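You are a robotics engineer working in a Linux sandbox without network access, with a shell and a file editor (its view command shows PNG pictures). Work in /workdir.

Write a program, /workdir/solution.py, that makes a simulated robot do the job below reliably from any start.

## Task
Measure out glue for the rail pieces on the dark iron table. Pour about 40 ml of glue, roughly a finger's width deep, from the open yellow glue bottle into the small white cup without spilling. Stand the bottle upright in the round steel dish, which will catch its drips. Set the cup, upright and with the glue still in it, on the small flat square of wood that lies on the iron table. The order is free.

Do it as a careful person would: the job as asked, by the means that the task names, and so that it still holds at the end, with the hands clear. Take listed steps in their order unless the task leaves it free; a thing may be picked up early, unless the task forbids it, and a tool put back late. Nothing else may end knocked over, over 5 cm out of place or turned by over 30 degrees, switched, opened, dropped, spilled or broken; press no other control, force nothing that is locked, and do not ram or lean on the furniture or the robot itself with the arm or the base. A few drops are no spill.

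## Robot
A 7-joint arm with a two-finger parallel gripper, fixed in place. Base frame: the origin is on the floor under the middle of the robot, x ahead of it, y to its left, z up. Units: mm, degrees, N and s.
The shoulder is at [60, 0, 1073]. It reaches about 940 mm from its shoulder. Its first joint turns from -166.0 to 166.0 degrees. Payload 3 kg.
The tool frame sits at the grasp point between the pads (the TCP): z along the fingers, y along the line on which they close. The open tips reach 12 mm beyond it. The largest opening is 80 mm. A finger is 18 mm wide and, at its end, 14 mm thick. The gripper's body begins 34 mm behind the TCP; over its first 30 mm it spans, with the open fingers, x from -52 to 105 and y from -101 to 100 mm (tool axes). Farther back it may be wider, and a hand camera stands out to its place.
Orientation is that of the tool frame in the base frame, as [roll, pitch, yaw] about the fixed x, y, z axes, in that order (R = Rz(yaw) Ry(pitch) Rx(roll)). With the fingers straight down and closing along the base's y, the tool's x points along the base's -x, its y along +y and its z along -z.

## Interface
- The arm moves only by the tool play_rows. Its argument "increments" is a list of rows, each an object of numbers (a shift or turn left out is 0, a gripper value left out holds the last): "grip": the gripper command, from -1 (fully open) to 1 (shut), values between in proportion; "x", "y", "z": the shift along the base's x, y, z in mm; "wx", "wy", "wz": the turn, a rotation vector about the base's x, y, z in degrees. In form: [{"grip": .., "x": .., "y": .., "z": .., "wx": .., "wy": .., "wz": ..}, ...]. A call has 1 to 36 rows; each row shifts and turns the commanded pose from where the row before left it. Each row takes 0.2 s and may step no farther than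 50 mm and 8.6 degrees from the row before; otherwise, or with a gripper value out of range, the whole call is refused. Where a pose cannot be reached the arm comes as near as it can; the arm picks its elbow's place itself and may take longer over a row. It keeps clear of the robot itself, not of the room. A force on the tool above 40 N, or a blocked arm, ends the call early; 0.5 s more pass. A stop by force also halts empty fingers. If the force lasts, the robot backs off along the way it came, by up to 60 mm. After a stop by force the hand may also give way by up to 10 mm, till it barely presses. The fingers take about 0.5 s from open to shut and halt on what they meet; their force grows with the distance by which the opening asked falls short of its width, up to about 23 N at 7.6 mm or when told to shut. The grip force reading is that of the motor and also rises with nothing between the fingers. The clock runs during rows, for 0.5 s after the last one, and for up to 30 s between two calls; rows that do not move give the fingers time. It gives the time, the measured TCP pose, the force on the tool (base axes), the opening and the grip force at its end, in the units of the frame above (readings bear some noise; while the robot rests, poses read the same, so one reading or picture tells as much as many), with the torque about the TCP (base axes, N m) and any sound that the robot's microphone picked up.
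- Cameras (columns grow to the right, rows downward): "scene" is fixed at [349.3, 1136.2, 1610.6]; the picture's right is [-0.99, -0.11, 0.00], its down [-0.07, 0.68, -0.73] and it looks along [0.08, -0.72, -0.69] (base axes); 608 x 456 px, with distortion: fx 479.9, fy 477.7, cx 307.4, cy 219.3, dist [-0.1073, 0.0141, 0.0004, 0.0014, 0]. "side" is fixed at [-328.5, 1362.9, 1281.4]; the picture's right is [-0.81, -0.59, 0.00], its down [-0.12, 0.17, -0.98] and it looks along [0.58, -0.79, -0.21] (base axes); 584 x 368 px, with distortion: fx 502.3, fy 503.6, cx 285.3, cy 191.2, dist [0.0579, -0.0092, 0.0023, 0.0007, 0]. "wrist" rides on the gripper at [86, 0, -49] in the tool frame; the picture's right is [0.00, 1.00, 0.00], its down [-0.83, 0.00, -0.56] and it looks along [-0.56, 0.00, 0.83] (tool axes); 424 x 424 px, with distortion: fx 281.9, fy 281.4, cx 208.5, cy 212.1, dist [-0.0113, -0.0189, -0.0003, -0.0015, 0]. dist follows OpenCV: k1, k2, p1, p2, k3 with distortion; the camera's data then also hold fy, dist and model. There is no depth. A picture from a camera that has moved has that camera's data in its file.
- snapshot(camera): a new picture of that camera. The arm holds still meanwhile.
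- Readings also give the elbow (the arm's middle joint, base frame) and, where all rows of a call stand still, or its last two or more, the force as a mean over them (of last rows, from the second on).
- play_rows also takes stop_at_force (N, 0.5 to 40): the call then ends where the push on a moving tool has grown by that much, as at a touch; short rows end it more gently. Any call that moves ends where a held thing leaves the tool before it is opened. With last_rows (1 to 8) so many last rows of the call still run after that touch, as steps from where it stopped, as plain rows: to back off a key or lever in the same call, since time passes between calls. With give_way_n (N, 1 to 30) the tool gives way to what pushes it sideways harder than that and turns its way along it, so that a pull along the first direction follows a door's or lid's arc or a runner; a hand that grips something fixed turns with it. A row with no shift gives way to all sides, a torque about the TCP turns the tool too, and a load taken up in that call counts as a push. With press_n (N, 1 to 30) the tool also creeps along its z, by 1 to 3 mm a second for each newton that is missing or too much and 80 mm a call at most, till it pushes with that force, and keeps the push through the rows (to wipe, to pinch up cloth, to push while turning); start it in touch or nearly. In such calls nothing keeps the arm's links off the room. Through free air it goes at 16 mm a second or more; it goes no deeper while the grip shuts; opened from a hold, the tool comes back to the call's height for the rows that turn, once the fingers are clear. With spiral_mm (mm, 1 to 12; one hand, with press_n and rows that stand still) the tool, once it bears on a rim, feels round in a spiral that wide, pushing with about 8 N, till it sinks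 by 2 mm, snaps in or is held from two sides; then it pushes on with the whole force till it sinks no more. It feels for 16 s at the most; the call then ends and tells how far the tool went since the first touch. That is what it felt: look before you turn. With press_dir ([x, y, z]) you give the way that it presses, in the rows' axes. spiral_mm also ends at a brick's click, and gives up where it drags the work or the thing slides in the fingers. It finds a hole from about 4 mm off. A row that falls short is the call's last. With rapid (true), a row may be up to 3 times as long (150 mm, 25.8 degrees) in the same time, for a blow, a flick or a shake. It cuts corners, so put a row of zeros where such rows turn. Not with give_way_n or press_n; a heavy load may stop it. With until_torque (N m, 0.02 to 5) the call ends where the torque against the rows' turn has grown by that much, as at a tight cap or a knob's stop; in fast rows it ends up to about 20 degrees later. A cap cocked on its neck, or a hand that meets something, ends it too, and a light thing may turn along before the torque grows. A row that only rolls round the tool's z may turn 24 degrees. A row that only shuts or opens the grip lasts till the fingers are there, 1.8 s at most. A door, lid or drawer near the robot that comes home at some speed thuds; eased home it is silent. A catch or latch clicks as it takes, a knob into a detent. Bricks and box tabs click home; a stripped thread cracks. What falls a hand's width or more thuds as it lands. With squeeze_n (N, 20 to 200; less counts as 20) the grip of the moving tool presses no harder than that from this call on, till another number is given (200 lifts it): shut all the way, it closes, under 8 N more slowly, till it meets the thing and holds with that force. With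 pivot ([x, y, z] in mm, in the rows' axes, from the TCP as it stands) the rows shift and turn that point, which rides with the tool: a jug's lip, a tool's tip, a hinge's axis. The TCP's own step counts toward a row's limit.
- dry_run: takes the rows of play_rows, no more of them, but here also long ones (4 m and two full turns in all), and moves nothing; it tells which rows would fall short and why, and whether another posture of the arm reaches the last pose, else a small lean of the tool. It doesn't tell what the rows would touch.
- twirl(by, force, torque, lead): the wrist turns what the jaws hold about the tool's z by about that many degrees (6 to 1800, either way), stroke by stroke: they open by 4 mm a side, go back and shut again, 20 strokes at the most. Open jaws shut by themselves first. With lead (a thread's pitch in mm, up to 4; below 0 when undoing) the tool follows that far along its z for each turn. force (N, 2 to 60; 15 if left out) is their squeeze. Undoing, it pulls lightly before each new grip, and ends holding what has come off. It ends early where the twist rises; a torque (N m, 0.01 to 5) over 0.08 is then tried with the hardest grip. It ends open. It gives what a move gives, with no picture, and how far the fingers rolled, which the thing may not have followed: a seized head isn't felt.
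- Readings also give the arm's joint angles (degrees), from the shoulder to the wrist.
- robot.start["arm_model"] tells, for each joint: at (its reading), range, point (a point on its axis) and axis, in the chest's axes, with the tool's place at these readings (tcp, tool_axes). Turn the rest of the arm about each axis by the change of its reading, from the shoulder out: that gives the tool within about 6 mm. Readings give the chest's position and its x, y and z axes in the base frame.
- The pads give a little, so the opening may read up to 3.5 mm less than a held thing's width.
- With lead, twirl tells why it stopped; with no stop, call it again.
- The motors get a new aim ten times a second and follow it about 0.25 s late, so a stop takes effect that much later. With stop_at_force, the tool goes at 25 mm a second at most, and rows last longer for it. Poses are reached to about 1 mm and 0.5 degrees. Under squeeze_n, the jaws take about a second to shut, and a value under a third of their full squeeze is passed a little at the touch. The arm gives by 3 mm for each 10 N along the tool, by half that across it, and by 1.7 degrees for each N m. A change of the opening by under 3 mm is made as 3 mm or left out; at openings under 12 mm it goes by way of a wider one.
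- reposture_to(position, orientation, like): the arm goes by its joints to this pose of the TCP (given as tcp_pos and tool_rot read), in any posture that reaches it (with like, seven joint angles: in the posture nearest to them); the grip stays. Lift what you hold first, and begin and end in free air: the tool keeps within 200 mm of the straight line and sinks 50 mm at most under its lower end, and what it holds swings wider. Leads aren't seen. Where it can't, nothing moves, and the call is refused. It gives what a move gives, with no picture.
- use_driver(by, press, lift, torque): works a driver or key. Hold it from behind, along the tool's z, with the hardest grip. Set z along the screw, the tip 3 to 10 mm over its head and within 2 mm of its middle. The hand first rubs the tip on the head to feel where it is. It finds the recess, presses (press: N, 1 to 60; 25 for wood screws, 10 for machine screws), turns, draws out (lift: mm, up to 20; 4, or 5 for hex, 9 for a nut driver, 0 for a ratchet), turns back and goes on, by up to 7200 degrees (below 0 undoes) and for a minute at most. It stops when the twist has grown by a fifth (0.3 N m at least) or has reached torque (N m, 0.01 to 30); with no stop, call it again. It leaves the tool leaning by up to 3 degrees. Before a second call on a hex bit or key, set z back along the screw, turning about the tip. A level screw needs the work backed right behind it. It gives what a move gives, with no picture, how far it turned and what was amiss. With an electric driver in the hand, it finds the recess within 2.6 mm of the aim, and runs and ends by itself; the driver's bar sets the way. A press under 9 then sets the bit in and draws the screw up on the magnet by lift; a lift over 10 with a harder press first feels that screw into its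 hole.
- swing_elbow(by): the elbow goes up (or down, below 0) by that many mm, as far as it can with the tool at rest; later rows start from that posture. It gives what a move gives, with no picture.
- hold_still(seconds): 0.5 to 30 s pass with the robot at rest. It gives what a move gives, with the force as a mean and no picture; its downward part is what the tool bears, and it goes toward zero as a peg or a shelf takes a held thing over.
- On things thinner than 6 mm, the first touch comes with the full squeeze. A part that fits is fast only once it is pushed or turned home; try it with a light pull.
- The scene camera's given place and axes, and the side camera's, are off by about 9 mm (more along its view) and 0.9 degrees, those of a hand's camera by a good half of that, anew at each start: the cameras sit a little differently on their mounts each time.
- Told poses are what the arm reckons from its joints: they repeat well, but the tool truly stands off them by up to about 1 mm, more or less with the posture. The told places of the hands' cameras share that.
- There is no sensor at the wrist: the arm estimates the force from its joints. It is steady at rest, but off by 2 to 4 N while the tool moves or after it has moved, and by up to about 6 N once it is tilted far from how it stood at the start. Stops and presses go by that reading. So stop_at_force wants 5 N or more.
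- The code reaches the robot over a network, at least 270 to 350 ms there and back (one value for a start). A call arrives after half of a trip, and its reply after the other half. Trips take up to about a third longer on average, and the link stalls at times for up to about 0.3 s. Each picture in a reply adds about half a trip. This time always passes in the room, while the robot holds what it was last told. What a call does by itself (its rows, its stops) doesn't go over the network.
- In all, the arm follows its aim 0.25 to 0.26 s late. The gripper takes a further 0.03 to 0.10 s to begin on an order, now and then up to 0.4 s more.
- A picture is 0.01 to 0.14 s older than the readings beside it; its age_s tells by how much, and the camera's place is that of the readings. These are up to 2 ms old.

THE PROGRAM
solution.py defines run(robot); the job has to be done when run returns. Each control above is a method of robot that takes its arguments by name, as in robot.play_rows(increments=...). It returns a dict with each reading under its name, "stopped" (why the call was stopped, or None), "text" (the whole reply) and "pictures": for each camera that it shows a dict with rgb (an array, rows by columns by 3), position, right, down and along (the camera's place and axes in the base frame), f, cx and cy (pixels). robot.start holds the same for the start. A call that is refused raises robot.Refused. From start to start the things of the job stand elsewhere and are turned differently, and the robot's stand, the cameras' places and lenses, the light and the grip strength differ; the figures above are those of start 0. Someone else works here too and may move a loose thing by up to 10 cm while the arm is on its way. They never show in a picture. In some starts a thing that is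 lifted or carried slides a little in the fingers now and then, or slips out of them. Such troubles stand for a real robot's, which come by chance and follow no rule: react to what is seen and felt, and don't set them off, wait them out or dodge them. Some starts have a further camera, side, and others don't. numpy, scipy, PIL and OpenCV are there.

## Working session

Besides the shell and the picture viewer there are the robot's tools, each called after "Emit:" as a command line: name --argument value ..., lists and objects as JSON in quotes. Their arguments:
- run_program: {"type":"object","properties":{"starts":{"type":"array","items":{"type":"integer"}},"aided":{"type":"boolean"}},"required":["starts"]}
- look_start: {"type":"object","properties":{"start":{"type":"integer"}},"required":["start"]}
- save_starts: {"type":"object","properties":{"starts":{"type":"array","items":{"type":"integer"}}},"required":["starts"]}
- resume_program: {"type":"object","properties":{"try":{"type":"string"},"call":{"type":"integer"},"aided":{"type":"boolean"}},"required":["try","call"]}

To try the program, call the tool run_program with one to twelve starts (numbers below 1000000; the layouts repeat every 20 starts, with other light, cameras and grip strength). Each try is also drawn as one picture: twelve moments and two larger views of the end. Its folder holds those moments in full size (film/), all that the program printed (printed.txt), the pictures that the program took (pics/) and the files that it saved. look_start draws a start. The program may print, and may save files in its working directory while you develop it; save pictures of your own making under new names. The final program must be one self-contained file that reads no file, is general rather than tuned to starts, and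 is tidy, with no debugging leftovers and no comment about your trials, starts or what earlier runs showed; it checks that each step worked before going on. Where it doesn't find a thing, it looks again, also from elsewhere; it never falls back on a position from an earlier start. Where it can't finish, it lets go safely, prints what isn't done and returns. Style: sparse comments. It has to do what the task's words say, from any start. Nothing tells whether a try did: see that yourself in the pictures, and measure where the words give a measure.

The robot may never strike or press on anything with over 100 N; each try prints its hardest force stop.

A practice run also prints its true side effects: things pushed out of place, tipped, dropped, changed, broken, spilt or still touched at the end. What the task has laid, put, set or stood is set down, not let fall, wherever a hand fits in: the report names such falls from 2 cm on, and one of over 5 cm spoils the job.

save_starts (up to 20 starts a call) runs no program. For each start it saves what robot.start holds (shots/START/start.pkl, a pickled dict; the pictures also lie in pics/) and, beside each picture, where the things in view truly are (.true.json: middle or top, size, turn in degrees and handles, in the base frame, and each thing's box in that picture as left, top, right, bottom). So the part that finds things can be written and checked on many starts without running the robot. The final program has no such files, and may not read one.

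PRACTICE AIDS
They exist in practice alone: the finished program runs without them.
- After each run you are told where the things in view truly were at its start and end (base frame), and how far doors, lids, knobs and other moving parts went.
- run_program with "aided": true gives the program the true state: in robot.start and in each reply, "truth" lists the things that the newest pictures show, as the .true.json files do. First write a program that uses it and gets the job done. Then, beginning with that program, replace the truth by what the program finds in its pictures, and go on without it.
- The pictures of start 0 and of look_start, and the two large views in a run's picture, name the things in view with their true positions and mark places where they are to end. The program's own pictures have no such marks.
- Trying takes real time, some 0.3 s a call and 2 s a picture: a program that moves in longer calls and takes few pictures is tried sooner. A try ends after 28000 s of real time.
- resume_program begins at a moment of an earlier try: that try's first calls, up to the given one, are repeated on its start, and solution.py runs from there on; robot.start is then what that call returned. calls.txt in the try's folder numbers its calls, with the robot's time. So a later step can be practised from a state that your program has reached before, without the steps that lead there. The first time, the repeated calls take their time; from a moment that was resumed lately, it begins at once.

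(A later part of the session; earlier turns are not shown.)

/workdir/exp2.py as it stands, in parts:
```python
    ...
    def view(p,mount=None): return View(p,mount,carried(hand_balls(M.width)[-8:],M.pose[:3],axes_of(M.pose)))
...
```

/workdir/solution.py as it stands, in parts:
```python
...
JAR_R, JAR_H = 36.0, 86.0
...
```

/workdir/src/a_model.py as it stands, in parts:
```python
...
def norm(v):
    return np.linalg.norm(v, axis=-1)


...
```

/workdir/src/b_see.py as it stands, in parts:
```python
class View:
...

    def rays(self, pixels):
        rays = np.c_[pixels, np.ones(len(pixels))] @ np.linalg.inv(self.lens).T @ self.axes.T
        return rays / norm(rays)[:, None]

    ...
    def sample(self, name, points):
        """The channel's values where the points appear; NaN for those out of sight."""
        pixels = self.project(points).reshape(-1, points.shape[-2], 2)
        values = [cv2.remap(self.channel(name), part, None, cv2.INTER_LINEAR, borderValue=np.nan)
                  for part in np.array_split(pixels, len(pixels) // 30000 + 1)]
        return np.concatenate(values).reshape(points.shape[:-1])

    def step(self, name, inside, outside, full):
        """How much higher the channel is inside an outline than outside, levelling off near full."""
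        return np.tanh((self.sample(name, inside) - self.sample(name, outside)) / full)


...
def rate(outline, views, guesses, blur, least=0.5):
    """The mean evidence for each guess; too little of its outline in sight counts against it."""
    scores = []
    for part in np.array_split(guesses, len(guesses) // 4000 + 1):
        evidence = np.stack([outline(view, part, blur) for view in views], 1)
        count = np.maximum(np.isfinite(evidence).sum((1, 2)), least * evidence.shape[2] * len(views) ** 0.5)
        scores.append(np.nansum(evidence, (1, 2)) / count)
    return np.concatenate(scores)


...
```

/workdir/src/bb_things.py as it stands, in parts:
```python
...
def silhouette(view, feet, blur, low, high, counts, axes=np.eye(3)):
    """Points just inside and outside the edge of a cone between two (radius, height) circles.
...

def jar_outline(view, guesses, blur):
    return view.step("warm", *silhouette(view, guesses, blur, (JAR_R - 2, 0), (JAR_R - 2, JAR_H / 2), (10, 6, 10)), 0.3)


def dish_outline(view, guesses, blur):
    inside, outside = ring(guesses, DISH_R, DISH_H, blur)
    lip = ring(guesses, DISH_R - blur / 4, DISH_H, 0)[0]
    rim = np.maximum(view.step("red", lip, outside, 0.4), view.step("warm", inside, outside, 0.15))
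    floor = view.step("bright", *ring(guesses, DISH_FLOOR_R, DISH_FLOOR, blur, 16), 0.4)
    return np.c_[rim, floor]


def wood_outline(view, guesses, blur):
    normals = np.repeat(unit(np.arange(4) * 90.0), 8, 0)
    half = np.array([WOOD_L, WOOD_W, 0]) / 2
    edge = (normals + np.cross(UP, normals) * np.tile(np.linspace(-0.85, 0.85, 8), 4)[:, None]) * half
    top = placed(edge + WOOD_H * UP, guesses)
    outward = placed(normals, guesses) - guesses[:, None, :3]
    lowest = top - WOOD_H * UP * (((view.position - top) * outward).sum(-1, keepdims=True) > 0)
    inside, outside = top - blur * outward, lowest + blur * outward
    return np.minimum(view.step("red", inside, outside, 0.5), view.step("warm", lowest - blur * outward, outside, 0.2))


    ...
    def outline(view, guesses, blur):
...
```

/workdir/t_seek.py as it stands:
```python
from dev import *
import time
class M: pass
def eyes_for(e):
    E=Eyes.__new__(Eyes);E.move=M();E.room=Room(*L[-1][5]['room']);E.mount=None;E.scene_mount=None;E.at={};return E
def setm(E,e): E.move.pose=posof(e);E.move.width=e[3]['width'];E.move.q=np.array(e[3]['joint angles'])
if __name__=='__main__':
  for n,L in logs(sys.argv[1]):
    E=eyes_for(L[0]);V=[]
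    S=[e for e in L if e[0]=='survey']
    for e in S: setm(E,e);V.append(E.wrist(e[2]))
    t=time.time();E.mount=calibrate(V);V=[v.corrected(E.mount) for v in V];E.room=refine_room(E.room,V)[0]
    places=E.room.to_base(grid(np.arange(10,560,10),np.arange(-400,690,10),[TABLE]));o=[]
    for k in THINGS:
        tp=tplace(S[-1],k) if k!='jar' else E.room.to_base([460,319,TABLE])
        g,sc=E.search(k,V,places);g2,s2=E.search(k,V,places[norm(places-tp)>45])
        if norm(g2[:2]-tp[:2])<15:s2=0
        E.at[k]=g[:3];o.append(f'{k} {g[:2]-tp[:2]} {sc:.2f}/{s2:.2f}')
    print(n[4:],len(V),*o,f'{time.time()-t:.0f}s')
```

```bash
cd /workdir && python3 - <<'E'
p='/workdir/src/b_see.py';s=open(p).read()
s=s.replace("""        evidence = np.stack([outline(view, part, blur) for view in views], 1)
""","""        evidence = np.stack([outline(view, part, max(blur, 2 * view.pixel_at(part[0, :3]))) for view in views], 1)
""")
s=s.replace('''    def rays(''','''    def pixel_at(self, point):
        """The size of a pixel there, in mm."""
        return min(norm(point - self.position) / self.lens[0, 0], 2.5)

    def rays(''')
open(p,'w').write(s)
p='/workdir/src/bb_things.py';s=open(p).read()
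a=s.index('def jar_outline');b=s.index('def dish_outline')
s=s[:a]+'''def jar_outline(view, guesses, blur):
    """The dark amber oil in a glass jar, the one other tall thing on the table."""
    edge = silhouette(view, guesses, blur, (JAR_R - 2, 0), (JAR_R - 2, JAR_H / 2), (10, 4, 10))
    amber = np.minimum(view.step("warm", *edge, 0.3), view.step("yellow", *edge, 0.2))
    return amber - np.clip(2 * view.step("bright", *edge, 1) - 0.5, 0, 1)


'''+s[b:]
s=s.replace('''    return np.minimum(view.step("red", inside, outside, 0.5), view.step("warm", lowest - blur * outward, outside, 0.2))
''','''    pale = np.minimum(view.step("red", inside, outside, 0.5), view.step("warm", lowest - blur * outward, outside, 0.2))
    return pale - np.clip(5 * view.sample("yellow", inside) - 1.2, 0, 1)
''')
open(p,'w').write(s)
E
python3 t_seek.py '008_*'
```

```text
start0 5 bottle [0.  2.3] 0.73/0.38 cup [-0.3  3. ] 0.86/0.48 dish [-0.3  2. ] 0.78/0.45 wood [-0.3  1.7] 0.76/0.63 jar [-98.7 -10.3] 0.35/0.35 6s
start12 5 bottle [ 1.5 -1.6] 0.82/0.45 cup [ 1.1 -1.3] 0.73/0.40 dish [ 1.  -1.4] 0.77/0.46 wood [ 0.4 -1.8] 0.85/0.60 jar [-89.7 328.4] 0.36/0.36 6s
start2 5 bottle [-3.3 -0.9] 0.61/0.37 cup [-0.8 -0.3] 0.84/0.38 dish [ 0.1 -0.7] 0.75/0.35 wood [-0.6 -0.7] 0.70/0.65 jar [-98.1  -9.7] 0.35/0.35 5s
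start3 5 bottle [ 1.7 -0.6] 0.77/0.42 cup [2.1 0.4] 0.86/0.32 dish [ 1.9 -0.3] 0.76/0.39 wood [ 1.4 -0.4] 0.75/0.67 jar [-76.8  65.3] 0.37/0.37 6s
start4 5 bottle [-2.   2.7] 0.63/0.39 cup [0.5 0.2] 0.86/0.33 dish [-0.6 -0.7] 0.74/0.40 wood [447.  163.3] 0.69/0.69 jar [-29.8 254.7] 0.37/0.37 6s
start5 5 bottle [-2.8 -1.4] 0.63/0.46 cup [0.1 0.2] 0.80/0.43 dish [-0.4  0.8] 0.77/0.29 wood [-0.  -0.5] 0.79/0.35 jar [-64.4 -78.4] 0.36/0.36 6s
start6 5 bottle [-1.7 -0.3] 0.62/0.36 cup [ 0.9 -0.7] 0.85/0.48 dish [ 0.2 -0.8] 0.72/0.41 wood [148.6 500. ] 0.65/0.65 jar [-198.5  158. ] 0.36/0.36 7s
start7 5 bottle [ 0.9 -0.9] 0.57/0.38 cup [-0.1  0.5] 0.81/0.50 dish [ 0.9 -0.1] 0.71/0.41 wood [217.7 302.2] 0.66/0.66 jar [-99.4  -9.9] 0.37/0.37 6s
```

```bash
cd /workdir; ls; wc -l src/*.py *.py; cat src/a_model.py
```

```text
ba.py
ba14.pkl
carve.py
dev.py
exp1.py
exp2.py
exp3.py
f.txt
f1.txt
f2.txt
fake.py
ft.sh
kin.py
lay.pkl
lib.py
meas.py
mont.py
ortho.py
ov.py
pics
runs
shots
showlog.py
so.py
solution.py
src
start0
t_bind.py
t_cup.py
t_dbg.py
t_held.py
t_lay.py
t_reg.py
t_seek.py
tab.py
v
vol.py
wire.py
z_aided.py
z_log.py
   220 src/a_model.py
   206 src/b_see.py
   140 src/bb_things.py
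   109 src/c_plan.py
    69 src/d_move.py
    65 src/e_grasp.py
   132 src/f_eyes.py
   329 src/g_job.py
    34 ba.py
    20 carve.py
    23 dev.py
    55 exp1.py
   118 exp2.py
     8 exp3.py
    76 fake.py
    36 kin.py
    41 lib.py
    16 meas.py
    18 mont.py
    24 ortho.py
    21 ov.py
     7 showlog.py
     8 so.py
  1228 solution.py
    17 t_bind.py
    51 t_cup.py
    13 t_dbg.py
    21 t_held.py
    13 t_lay.py
    10 t_reg.py
    19 t_seek.py
     9 tab.py
     6 vol.py
    22 wire.py
    38 z_aided.py
    33 z_log.py
  3255 total
"""Sets the cup on the wooden square, pours 40 ml of glue into it and stands the bottle in the dish.

Units are mm and degrees. A pose is [x, y, z, heading, lean, pitch] of the TCP: pitch 0 has the
fingers level and the camera on top, pitch 90 has them straight down.
"""
import copy
import itertools
from typing import Callable, NamedTuple

import cv2
import numpy as np
from scipy import ndimage
from scipy.optimize import brentq, least_squares
from scipy.spatial.transform import Rotation

TABLE = 860.0
BOTTLE_R, BOTTLE_H, SHOULDER_H, NECK_H, NECK_R = 32.0, 168.0, 135.0, 148.0, 16.0
CUP_R, CUP_FOOT_R, CUP_H, CUP_FLOOR, CUP_WALL = 41.1, 31.4, 52.5, 2.5, 1.0
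DISH_R, DISH_H, DISH_FLOOR_R, DISH_FLOOR = 75.0, 41.5, 62.0, 14.0
JAR_R, JAR_H = 36.0, 86.0
WOOD_L, WOOD_W, WOOD_H = 85.0, 70.0, 19.5
WANTED_ML = 40.0
PUDDLE_ML = 18.0  # thick glue needs this much to cover the floor of the cup
DRY_TILT = 50.0  # even a full bottle does not run at this tilt
AFTER_FLOW = 1.5  # seconds of flow that still arrive once the bottle is being tipped back

# The saw's furniture as x, y and z ranges, from where the fence crosses the table's front edge.
FURNITURE = np.array([
    [(-75, 1100), (-1100, 714), (700, TABLE)],  # table and front rail
    [(0, 760), (-59, 59), (800, 922)],  # fence
    [(-85, 0), (-38, 38), (800, 924)],
    [(575, 1100), (-1000, 620), (922, 947)],  # clamped panel
    [(352, 1200), (201, 215), (975, 1009)],  # clamp bars, each with its jaw
    [(540, 588), (182, 234), (922, 1045)],
    [(352, 1200), (-627, -613), (975, 1009)],
    [(540, 588), (-646, -594), (922, 1045)],
    [(352, 560), (-211, -197), (888, 922)],
    [(540, 580), (-230, -178), (860, 970)],
    [(352, 560), (556, 570), (888, 922)],
    [(540, 580), (537, 589), (860, 970)],
], float)

CAMERA_AT, CAMERA_ALONG = np.array([86.0, 0.0, -49.0]), np.array([-0.56, 0.0, 0.83])
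UP = np.array([0.0, 0.0, 1.0])
LEVEL_TOOL = np.array([[0.0, 0.0, 1.0], [0.0, -1.0, 0.0], [1.0, 0.0, 0.0]])


class Trouble(Exception):
    """A step did not work."""


class Blocked(Trouble):
    """No safe move was found."""


def unit(angle):
    a = np.radians(angle)
    return np.stack([np.cos(a), np.sin(a), 0 * a], -1)


def yaw_matrix(angle):
    return Rotation.from_euler("z", angle, degrees=True).as_matrix()


def swing_matrix(angle):
    return Rotation.from_euler("y", angle, degrees=True).as_matrix()


def wrap(angle):
    return (angle + 180) % 360 - 180


def norm(v):
    return np.linalg.norm(v, axis=-1)


def bearing(v):
    return np.degrees(np.arctan2(v[..., 1], v[..., 0]))


def axes_of(pose):
    angles = np.asarray(pose, float)[..., 3:]
    turn = Rotation.from_euler("ZXY", angles.reshape(-1, 3), degrees=True).as_matrix()
    return (turn @ LEVEL_TOOL).reshape(angles.shape[:-1] + (3, 3))


def pose_of(position, axes):
    return np.r_[position, Rotation.from_matrix(axes @ LEVEL_TOOL.T).as_euler("ZXY", degrees=True)]


def raised(pose, by):
    pose = np.array(pose, float)
    pose[..., 2] += by
    return pose


def between(poses, counts):
    """Poses along a polyline, with a given number of steps on each leg."""
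    legs = [np.linspace(a, b, n + 1, axis=-2)[..., 1:, :] for a, b, n in zip(poses, poses[1:], counts)]
    return np.concatenate(legs, -2)


def hand_balls(opening):
    """Spheres (x, y, z, radius) that cover the hand, in the tool frame."""
    balls = [(0, y, -56, 22) for y in np.linspace(-80, 80, 9)]
    balls += [(0, y, -94, 32) for y in np.linspace(-72, 72, 6)]
    balls += [(-35, y, z, 20) for y in (-7, 7) for z in (-58, -80)]
    balls += [(97, 0, -65, 24), (70, 0, -80, 10), (50, 0, -92, 12), (0, 75, -128, 16), (-43, -43, -122, 28)]
    for side in (-1, 1):
        balls += [(0, side * (opening / 2 + out), z, r)
                  for out, z, r in ((7, 4, 9), (8, -6, 10), (15, -20, 11), (17, -32, 11))]
    return np.array(balls, float)


def ring_balls(radius, height, ball, count=10):
    centres = (radius - ball) * unit(np.arange(count) * 360 / count) + height * UP
    return np.c_[centres, np.full(count, ball)]


BOTTLE_BALLS = np.r_[[(0, 0, h, BOTTLE_R) for h in (32, 52, 72, 92, 112)], ring_balls(BOTTLE_R + 1, 4, 5),
                     ring_balls(BOTTLE_R + 1, SHOULDER_H - 3, 5), ring_balls(NECK_R + 1, BOTTLE_H - 3, 4, 6)]
CUP_BALLS = np.r_[[(0, 0, 30, 30)], ring_balls(CUP_FOOT_R + 1, 4, 5), ring_balls(CUP_R + 2, CUP_H - 5, 6)]


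def carried(balls, position, axes):
    centres = balls[:, :3] @ np.swapaxes(axes, -1, -2) + position[..., None, :]
    return np.concatenate([centres, np.broadcast_to(balls[:, 3:], centres.shape[:-1] + (1,))], -1)


class Arm:
    """Kinematics for many postures at once."""

    def __init__(self, start):
        model, chest = start["arm_model"], np.array(start["chest position"])
        self.at, self.limits = np.array(model["at"]), np.array(model["range"])
        self.points = np.array(model["point"]) + chest
        self.axes = np.array(model["axis"]) / norm(np.array(model["axis"]))[:, None]
        self.tcp = np.array(model["tcp"]) + chest
        self.tool = Rotation.from_matrix(np.array(model["tool_axes"]).T).as_matrix()
        self.shoulder = self.points[0]
        self.cross = np.array([np.cross(np.eye(3), axis) for axis in self.axes])

    def forward(self, q):
        a = np.radians(q - self.at)[..., None, None]
        turns = np.eye(3) + np.sin(a) * self.cross + (1 - np.cos(a)) * (self.cross @ self.cross)
        frame, shift = np.broadcast_to(np.eye(3), q.shape[:-1] + (3, 3)), 0.0
        points, axes = [], []
        for i in range(7):
            points.append(frame @ self.points[i] + shift)
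            axes.append(frame @ self.axes[i])
            frame = frame @ turns[..., i, :, :]
            shift = points[-1] - frame @ self.points[i]
        return frame @ self.tcp + shift, frame @ self.tool, np.stack(points, -2), np.stack(axes, -2)

    def solve(self, q, poses, rounds):
        """The nearest postures that reach the poses, and by how many mm they miss."""
        goal = axes_of(poses)
        for _ in range(rounds):
            tcp, tool, points, axes = self.forward(q)
            turn = Rotation.from_matrix(goal @ np.swapaxes(tool, 1, 2)).as_rotvec()
            error = np.c_[(poses[:, :3] - tcp) / 300, turn]
            jt = np.concatenate([np.cross(axes, tcp[:, None] - points) / 300, axes], -1)
            step = (jt @ np.linalg.solve(np.swapaxes(jt, 1, 2) @ jt + 1e-3 * np.eye(6), error[..., None]))[..., 0]
            step /= np.maximum(1, np.abs(step).max(1, keepdims=True) / 0.3)
            q = np.clip(q + np.degrees(step), *self.limits.T)
        return q, 300 * norm(error)

    def follow(self, q, paths):
        q = np.broadcast_to(q, (len(paths), 7))
        postures, miss = [], 0
        for i in range(paths.shape[1]):
            q, error = self.solve(q, paths[:, i], 4)
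            postures.append(q)
            miss = np.maximum(miss, error)
        return np.stack(postures, 1), miss

    def strain(self, q):
        """Zero for an easy posture; grows near a joint's end, a straight wrist or a straight elbow."""
        room = np.minimum(q - self.limits[:, 0], self.limits[:, 1] - q)
        cost = (np.maximum(0, 1 - room / 22) ** 2).sum(-1) * 2
        return cost + np.maximum(0, (30 - q[..., 5]) / 15) ** 2 + np.maximum(0, (45 - q[..., 3]) / 20) ** 2

    def balls(self, q):
        _, _, points, axes = self.forward(q)
        wrist, fore, hinge, along = points[..., 4, :], axes[..., 4, :], axes[..., 5, :], axes[..., 6, :]
        head = points[..., 6, :] - 107 * along
        spheres = [(wrist - back * fore + side * hinge, r) for back, side, r in (
            (384, 0, 65), (330, 0, 58), (270, 0, 58), (200, 45, 52), (140, 75, 42), (70, 85, 42),
            (0, 78, 56), (0, 20, 52), (0, -22, 52))]
        spheres += [((wrist + head) / 2, 50)] + [(head + d * along, 48) for d in (-38, 0, 38, 68)]
        return np.stack([np.concatenate([c, np.full(c.shape[:-1] + (1,), r)], -1) for c, r in spheres], -2)


class Room:
    """The furniture, placed in the base frame, and upright cylinders (x, y, radius, top)."""

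    def __init__(self, origin, yaw):
        self.origin, self.yaw, self.frame = np.r_[origin[:2], 0.0], yaw, yaw_matrix(yaw)

    def to_base(self, points):
        return np.asarray(points, float) @ self.frame.T + self.origin

    def to_table(self, points):
        return (np.asarray(points, float) - self.origin) @ self.frame

    def clearance(self, balls, cylinders, table=True):
        """The least gap of each set of spheres (the last axis but one) to anything."""
        centres, radii = balls[..., :3].astype(np.float32), balls[..., 3].astype(np.float32)
        local = self.to_table(centres).astype(np.float32)
        gap = np.full(radii.shape, 1e3, np.float32)
        flat = local.reshape(-1, 3)
        boxes = FURNITURE[0 if table else 1:].astype(np.float32)
        for box in boxes[((boxes[..., 0] < flat.max(0) + 110) & (boxes[..., 1] > flat.min(0) - 110)).all(1)]:
            out = [np.maximum(np.maximum(low - local[..., i], local[..., i] - high), 0)
                   for i, (low, high) in enumerate(box)]
            gap = np.minimum(gap, np.sqrt(out[0] ** 2 + out[1] ** 2 + out[2] ** 2))
        for x, y, radius, top in cylinders:
            out = np.maximum(np.hypot(centres[..., 0] - x, centres[..., 1] - y) - radius, 0)
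            gap = np.minimum(gap, np.hypot(out, np.maximum(centres[..., 2] - top, 0)))
        return (gap - radii).min(-1)
```

```bash
cd /workdir; cat src/b_see.py src/bb_things.py
```

```text
class View:
    """An undistorted picture with its camera."""

    def __init__(self, picture):
        self.axes = Rotation.from_matrix(np.c_[picture["right"], picture["down"], picture["along"]]).as_matrix()
        self.position = np.array(picture["position"], float)
        self.lens = np.array([[picture["f"], 0, picture["cx"]],
                              [0, picture.get("fy", picture["f"]), picture["cy"]], [0, 0, 1]])
        size = picture["rgb"].shape[1::-1]
        u, v = cv2.initUndistortRectifyMap(self.lens, np.array(picture.get("dist", [0.0] * 5)), None, self.lens,
                                           size, cv2.CV_32FC1)
        self.rgb = cv2.remap(picture["rgb"], u, v, cv2.INTER_CUBIC)
        self.seen = ((u > 1) & (v > 1) & (u < size[0] - 2) & (v < size[1] - 2)).astype(np.uint8)
        self.channels = {}

    def corrected(self, mount):
        """The view with its camera shifted (mm) and turned (degrees) in its own axes."""
        view = copy.copy(self)
        view.position = self.position + self.axes @ mount[:3]
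        view.axes = self.axes @ Rotation.from_rotvec(mount[3:], degrees=True).as_matrix()
        return view

    def without(self, solids):
        """The view less what these convex sets of points cover."""
        view = copy.copy(self)
        view.seen, view.channels = self.seen.copy(), {}
        for points in solids:
            pixels = self.project(points)
            pixels = pixels[pixels[:, 0] != -9999]
            if len(pixels) > 2:
                cv2.fillConvexPoly(view.seen, cv2.convexHull(np.int32(pixels)), 0)
        return view

    def project(self, points):
        p = (points - self.position).astype(np.float32) @ (self.axes @ self.lens.T).astype(np.float32)
        return np.where(p[..., 2:] > 5, p[..., :2] / np.maximum(p[..., 2:], 5), np.float32(-9999))

    def pixel_at(self, point):
        """The size of a pixel there, in mm."""
        return min(norm(point - self.position) / self.lens[0, 0], 2.5)

    def rays(self, pixels):
        rays = np.c_[pixels, np.ones(len(pixels))] @ np.linalg.inv(self.lens).T @ self.axes.T
        return rays / norm(rays)[:, None]

    def channel(self, name):
        if name not in self.channels:
            r, g, b = np.moveaxis(cv2.GaussianBlur(self.rgb.astype(np.float32), (0, 0), 0.6), -1, 0) + 15
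            self.channels[name] = np.where(self.seen, {
                "bright": lambda: np.log(r + g + b),
                "white": lambda: np.log(np.minimum(np.minimum(r, g), b)),
                "red": lambda: np.log(r),
                "warm": lambda: np.log(r / b),
                "yellow": lambda: np.log(g / b),
                "chroma": lambda: (r + g) / 2 - b,
                "blue": lambda: np.clip(np.log(b / r), 0.45, 1.0),
            }[name](), np.float32(np.nan))
        return self.channels[name]

    def sample(self, name, points):
        """The channel's values where the points appear; NaN for those out of sight."""
        pixels = self.project(points).reshape(-1, points.shape[-2], 2)
        values = [cv2.remap(self.channel(name), part, None, cv2.INTER_LINEAR, borderValue=np.nan)
                  for part in np.array_split(pixels, len(pixels) // 30000 + 1)]
        return np.concatenate(values).reshape(points.shape[:-1])

    def step(self, name, inside, outside, full):
        """How much higher the channel is inside an outline than outside, levelling off near full."""
        return np.tanh((self.sample(name, inside) - self.sample(name, outside)) / full)


def placed(points, guesses):
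    """The points as each guess (x, y, z, turn) would put them."""
    return points @ np.swapaxes(yaw_matrix(guesses[:, 3]), 1, 2) + guesses[:, None, :3]


def circle(radius, z, count=32):
    return radius * unit(np.arange(count) * 360 / count) + z * UP


def ball_solids(balls):
    around = grid(*[(-1, 0, 1)] * 3)
    return balls[:, None, :3] + 1.1 * balls[:, None, 3:] * around / np.maximum(norm(around), 1)[:, None]


def grid(*ranges):
    return np.stack(np.meshgrid(*ranges, indexing="ij"), -1).reshape(-1, len(ranges)).astype(float)


def rate(outline, views, guesses, blur, least=0.5):
    """The mean evidence for each guess; too little of its outline in sight counts against it."""
    scores = []
    for part in np.array_split(guesses, len(guesses) // 4000 + 1):
        evidence = np.stack([outline(view, part, max(blur, 2 * view.pixel_at(part[0, :3]))) for view in views], 1)
        count = np.maximum(np.isfinite(evidence).sum((1, 2)), least * evidence.shape[2] * len(views) ** 0.5)
        scores.append(np.nansum(evidence, (1, 2)) / count)
    return np.concatenate(scores)


def climb(outline, views, guess, steps, blurs, least=0.5):
    """Moves a guess to where it rates best, in steps that shrink with the blur."""
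    around = grid(*[np.array([0, -1, 1, -2, 2]) * step if step else [0] for step in steps])
    for blur in blurs:
        for _ in range(6):
            guesses = guess + around * blur / 3
            scores = rate(outline, views, guesses, blur, least)
            guess = guesses[scores.argmax()]
            if scores.argmax() == 0:
                break
    return guess, scores.max()


def search(outline, views, guesses, steps, blurs, least=0.5):
    """The best place for an outline among rough guesses, and its rating."""
    scores = rate(outline, views, guesses, blurs[0], least)
    found = []
    for _ in range(5):
        if scores.max() > 0.5 * max([score for _, score in found], default=-2):
            best = guesses[scores.argmax()]
            found.append(climb(outline, views, best, steps, blurs, least))
            scores[norm(guesses[:, :2] - best[:2]) < 4 * blurs[0]] = -2
    return max(found, key=lambda item: item[1])


def line(a, b, count):
    return np.linspace(a, b, count, dtype=float)


def rough_furniture(view, guesses, blur):
    """The blue clamp bars, the panel's edge and the white scale, as seen from afar."""
    x, y = np.eye(3)[:2]
    bars = np.concatenate([line((375, box[1].mean(), box[2].mean()), (min(box[0, 1], 900) - 35, box[1].mean(),
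                                box[2].mean()), 10 if box[0, 1] > 900 else 5) for box in FURNITURE[4::2]])
    panel, scale = line((575, -500, 947), (575, 550, 947), 14), line((-50, 160, 856), (-50, 660, 856), 8)
    pairs = [("blue", bars, bars + 70 * y, 0.3), ("blue", bars, bars - 70 * y, 0.3),
             ("warm", panel + 1.5 * blur * x, panel - (25 + 1.5 * blur) * x, 0.2),
             ("white", scale, scale + 28 * x, 0.8), ("white", scale, scale - 28 * x, 0.8)]
    return np.concatenate([view.step(name, placed(a, guesses), placed(b, guesses), full)
                           for name, a, b, full in pairs], -1)


def furniture_outline(view, guesses, blur):
    x, y = np.eye(3)[:2] * blur
    panel, front = line((575, -300, 947), (575, 550, 947), 30), line((0, 150, TABLE), (0, 690, TABLE), 20)
    bar, fence = line((360, 208, 1009), (520, 208, 1009), 12), line((20, 59, 922), (550, 59, 922), 20)
    side = np.sign((view.position - placed(bar[:1], guesses)[0, 0]) @ unit(guesses[0, 3] + 90))
    bar = bar - (0, 7 * side, 0)
    pairs = [("red", panel + x, panel - x, 0.6), ("bright", front + x, front - x, 0.6),
             ("blue", bar + side * y, bar - side * y, 0.3), ("red", fence - y, fence + y, 0.4)]
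    return np.concatenate([view.step(name, placed(a, guesses), placed(b, guesses), full)
                           for name, a, b, full in pairs], -1)


def find_room(views):
    span = np.arange(-500, 501, 25)
    guess, score = search(rough_furniture, views, grid(span, span, [0], np.arange(-180, 180, 4)), (1, 1, 0, 0.15),
                          (20, 10, 5), least=1)
    return Room(guess[:2], guess[3]), score


def refine_room(room, views):
    guess, score = climb(furniture_outline, views, np.r_[room.origin, room.yaw], (1, 1, 0, 0.15), (12, 6, 3, 2))
    return Room(guess[:2], guess[3]), score


def calibrate(views):
    """How the wrist camera really sits, from points matched between views and the table's height."""
    sift = cv2.SIFT_create(contrastThreshold=0.012)
    features = [sift.detectAndCompute(cv2.cvtColor(view.rgb, cv2.COLOR_RGB2GRAY),
                                      cv2.erode(view.seen, np.ones((9, 9)))) for view in views]
    index, rays = [], []
    for pair in itertools.combinations([i for i, (keys, _) in enumerate(features) if len(keys) > 20], 2):
        matches = [(a.queryIdx, a.trainIdx) for a, b in cv2.BFMatcher().knnMatch(
            features[pair[0]][1], features[pair[1]][1], k=2) if a.distance < 0.78 * b.distance]
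        if len(matches) > 8:
            index += [pair] * len(matches)
            rays.append(np.stack([views[i].rays(np.array([features[i][0][k].pt for k in keys]) - 0.25) @ views[i].axes
                                  for i, keys in zip(pair, zip(*matches))], 1))
    if len(index) < 60:
        return np.zeros(6)
    index, rays = np.array(index), np.concatenate(rays)
    axes, places = np.array([view.axes for view in views])[index], np.array([view.position for view in views])[index]

    def crossing(mount):
        origins = places + axes @ mount[:3]
        turned = rays @ Rotation.from_rotvec(mount[3:], degrees=True).as_matrix().T
        a, b = np.einsum("nkij,nkj->kni", axes, turned)
        normal, base = np.cross(a, b), origins[:, 1] - origins[:, 0]
        sine = norm(normal) + 1e-6
        depth = (np.cross(base, b) * normal).sum(1) / sine ** 2
        pixels = (base * normal).sum(1) / sine / (np.abs(depth) + 100) * views[0].lens[0, 0]
        return pixels, (origins[:, 0, 2] + depth * a[:, 2] - TABLE) * sine

    def residuals(mount, matched, flat):
        pixels, height = crossing(mount)
        return np.r_[pixels[matched], 0.7 * height[flat], mount / (6, 6, 6, 0.7, 0.7, 0.7)]

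    mount = np.zeros(6)
    for off, above in ((10, 6), (3, 3), (1.5, 1.5)):
        pixels, height = crossing(mount)
        matched = np.abs(pixels) < off
        mount = least_squares(residuals, mount, args=(matched, matched & (np.abs(height) < above)),
                              loss="cauchy", f_scale=0.6).x
    return mount


def ring(guesses, radius, height, blur, count=32):
    """Points just inside and just outside a level circle."""
    return [guesses[:, None, :3] + circle(radius + side * blur, height, count) for side in (-1, 1)]


def silhouette(view, feet, blur, low, high, counts, axes=np.eye(3)):
    """Points just inside and outside the edge of a cone between two (radius, height) circles.

    counts tells how many lie on the low circle's near arc, on each flank and on the high one's far arc.
    """
    eye = ((view.position - feet[:, None, :3]) @ axes)[:, 0]
    widening = (high[0] - low[0]) * (eye[:, 2] - low[1]) / (high[1] - low[1])
    flank = np.degrees(np.arccos(np.clip((low[0] + widening) / (norm(eye[:, :2]) + 1e-6), -1, 1)))[:, None]
    near, up, far = [(np.arange(count) + 0.5) / max(count, 1) for count in counts]
    angles = np.c_[flank * (2 * near - 1), flank + 0 * up, -flank + 0 * up, flank + (360 - 2 * flank) * far]
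    along = np.r_[0 * near, up, up, 1 + 0 * far]
    outward = unit(bearing(eye)[:, None] + angles)
    outward[(flank < 15) & (along < 1)] = np.nan
    radius, height = [np.interp(along, (0, 1), ends)[:, None] for ends in zip(low, high)]
    return [feet[:, None, :3] + ((radius + side * blur) * outward + height * UP) @ np.swapaxes(axes, -1, -2)
            for side in (-1, 1)]


def cup_outline(view, guesses, blur):
    inside, outside = ring(guesses, CUP_R, CUP_H, blur)
    rim = view.step("white", inside, outside, 0.4) - np.clip(4 * view.sample("yellow", inside) - 0.9, 0, 1)
    wall = view.step("red", *silhouette(view, guesses, blur, (CUP_FOOT_R, 0), (CUP_R, CUP_H), (6, 3, 0)), 0.3)
    return np.c_[rim, wall]


def bottle_outline(view, guesses, blur):
    body = silhouette(view, guesses, blur, (BOTTLE_R, 2), (BOTTLE_R, SHOULDER_H), (8, 11, 8))
    neck = silhouette(view, guesses, min(blur, 6), (NECK_R, NECK_H), (NECK_R, BOTTLE_H), (0, 1, 6))
    return np.concatenate([view.step("yellow", *edge, 0.15) for edge in (body, neck)], 1)


def jar_outline(view, guesses, blur):
    """The dark amber oil in a glass jar, the one other tall thing on the table."""
    edge = silhouette(view, guesses, blur, (JAR_R - 2, 0), (JAR_R - 2, JAR_H / 2), (10, 4, 10))
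    amber = np.minimum(view.step("warm", *edge, 0.3), view.step("yellow", *edge, 0.2))
    return amber - np.clip(2 * view.step("bright", *edge, 1) - 0.5, 0, 1)


def dish_outline(view, guesses, blur):
    inside, outside = ring(guesses, DISH_R, DISH_H, blur)
    lip = ring(guesses, DISH_R - blur / 4, DISH_H, 0)[0]
    rim = np.maximum(view.step("red", lip, outside, 0.4), view.step("warm", inside, outside, 0.15))
    floor = view.step("bright", *ring(guesses, DISH_FLOOR_R, DISH_FLOOR, blur, 16), 0.4)
    return np.c_[rim, floor]


def wood_outline(view, guesses, blur):
    normals = np.repeat(unit(np.arange(4) * 90.0), 8, 0)
    half = np.array([WOOD_L, WOOD_W, 0]) / 2
    edge = (normals + np.cross(UP, normals) * np.tile(np.linspace(-0.85, 0.85, 8), 4)[:, None]) * half
    top = placed(edge + WOOD_H * UP, guesses)
    outward = placed(normals, guesses) - guesses[:, None, :3]
    lowest = top - WOOD_H * UP * (((view.position - top) * outward).sum(-1, keepdims=True) > 0)
    inside, outside = top - blur * outward, lowest + blur * outward
    pale = np.minimum(view.step("red", inside, outside, 0.5), view.step("warm", lowest - blur * outward, outside, 0.2))
    return pale - np.clip(5 * view.sample("yellow", inside) - 1.2, 0, 1)


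def fit_rim(view, cup):
    """The cup's place to a fraction of a mm, from its rim's edge; None unless that is seen near cup."""
    spokes = np.stack([circle(radius, CUP_H, 120) for radius in CUP_R + np.arange(-6, 6, 0.15)], 1) + cup
    fall = -ndimage.gaussian_filter1d(view.sample("white", spokes), 3, axis=1, order=1)
    clear = np.isfinite(fall).all(1) & (np.nan_to_num(fall).max(1) > 0.012)
    if clear.sum() < 24:
        return None
    rays = spokes[clear, fall[clear].argmax(1)] - view.position

    def residuals(place):
        rim = view.position + rays * (place[2] + CUP_H - view.position[2]) / rays[:, 2:]
        return np.r_[norm(rim[:, :2] - place[:2]) - CUP_R, 0.3 * (place[2] - cup[2])]

    fit = least_squares(residuals, least_squares(residuals, cup, loss="soft_l1").x, loss="cauchy", f_scale=0.3)
    return fit.x if (np.abs(fit.fun) < 0.6).sum() > max(20, 0.5 * clear.sum()) else None


def cup_inner_radius(height):
    return CUP_FOOT_R - CUP_WALL + (CUP_R - CUP_FOOT_R) * height / CUP_H


def volume_at(level):
    low, high = cup_inner_radius(CUP_FLOOR), cup_inner_radius(level)
    return np.pi * (level - CUP_FLOOR) * (low ** 2 + low * high + high ** 2) / 3000


def glue_volume(view, cup):
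    """The ml of glue in the cup, from where the yellow meets its wall or else from the puddle's size."""
    def colours(radii, heights):
        points = np.stack([circle(radius, height, 90) for radius, height in np.broadcast(radii, heights)])
        eye = view.position - cup
        at_rim = points + (eye - points) * (CUP_H - points[..., 2:]) / (eye[2] - points[..., 2:])
        return np.where(norm(at_rim[..., :2]) < CUP_R - 2.5, view.sample("chroma", cup + points), np.nan)

    def medians(rows):
        return np.array([np.median(row[np.isfinite(row)]) if np.isfinite(row).sum() > 12 else np.nan for row in rows])

    levels = np.arange(CUP_FLOOR - 4, CUP_H - 2, 0.25)
    wall, floor = colours(cup_inner_radius(levels), levels), colours(29 * np.linspace(0.02, 1, 20) ** 0.5, CUP_FLOOR)
    steps = medians(wall[:-20] - wall[20:])
    if np.isfinite(floor).mean() < 0.12 or np.isnan(steps[:80]).any():
        return None
    bare = np.nanmin(medians(wall[40:]))
    covered = (floor > bare + 28).sum() / np.isfinite(floor).sum()
    if np.nanmax(steps) > 18 and covered > 0.5:
        falls = np.nan_to_num(medians(-ndimage.gaussian_filter1d(wall, 3, axis=0, order=1)))
        edge = np.nanargmax(steps) + falls[np.nanargmax(steps):][:21].argmax()
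        return max(volume_at(levels[edge]), PUDDLE_ML * covered)
    return PUDDLE_ML * covered


def held_outline(hold):
    """The outline of a bottle in the hand, for guesses of its mouth's place and its swing, in the tool frame."""
    def outline(view, guesses, blur):
        axes = swing_matrix(guesses[:, 3]) @ hold.axes
        feet = guesses[:, :3] - BOTTLE_H * axes[..., 2]
        lips = [feet[:, None] + circle(NECK_R + out * blur / 3, BOTTLE_H, 48) @ np.swapaxes(axes, 1, 2)
                for out in (-1, 1)]
        neck = silhouette(view, feet, blur / 2, (NECK_R, NECK_H + 6), (NECK_R, BOTTLE_H), (0, 3, 0), axes)
        body = silhouette(view, feet, 0.7 * blur, (BOTTLE_R, 100), (BOTTLE_R, SHOULDER_H), (0, 3, 24), axes)
        edges = [np.concatenate([a, b, np.delete(c, np.s_[13:23], 1)], 1) for a, b, c in zip(lips, neck, body)]
        evidence = np.maximum(np.abs(view.step("bright", *edges, 0.18)), np.abs(view.step("yellow", *edges, 0.09)))
        return evidence - 0.007 * norm(guesses[:, None, :3] - hold.point(BOTTLE_H * UP))
    return outline


def fit_held(view, hold):
    """The mouth's place and the swing of a held bottle, which may have slid or swung between the pads."""
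    slide, ahead, aside, swing = grid(np.arange(-14, 5, 1.2), np.arange(-4, 7, 1.2), (-1.2, 0, 1.2),
                                      np.arange(-6, 21, 2.5)).T
    mouths = hold.point(BOTTLE_H * UP) + np.c_[ahead, aside, slide] @ hold.axes.T
    guesses = np.c_[(swing_matrix(swing) @ mouths[..., None])[..., 0], swing]
    scores = rate(held_outline(hold), [view], guesses, 2.5)
    return max((climb(held_outline(hold), [view], guess, (0.7, 0.5, 0.7, 2), (2.5, 1.3))
                for guess in guesses[np.argsort(-scores)[:24:6]]), key=lambda item: item[1])
```

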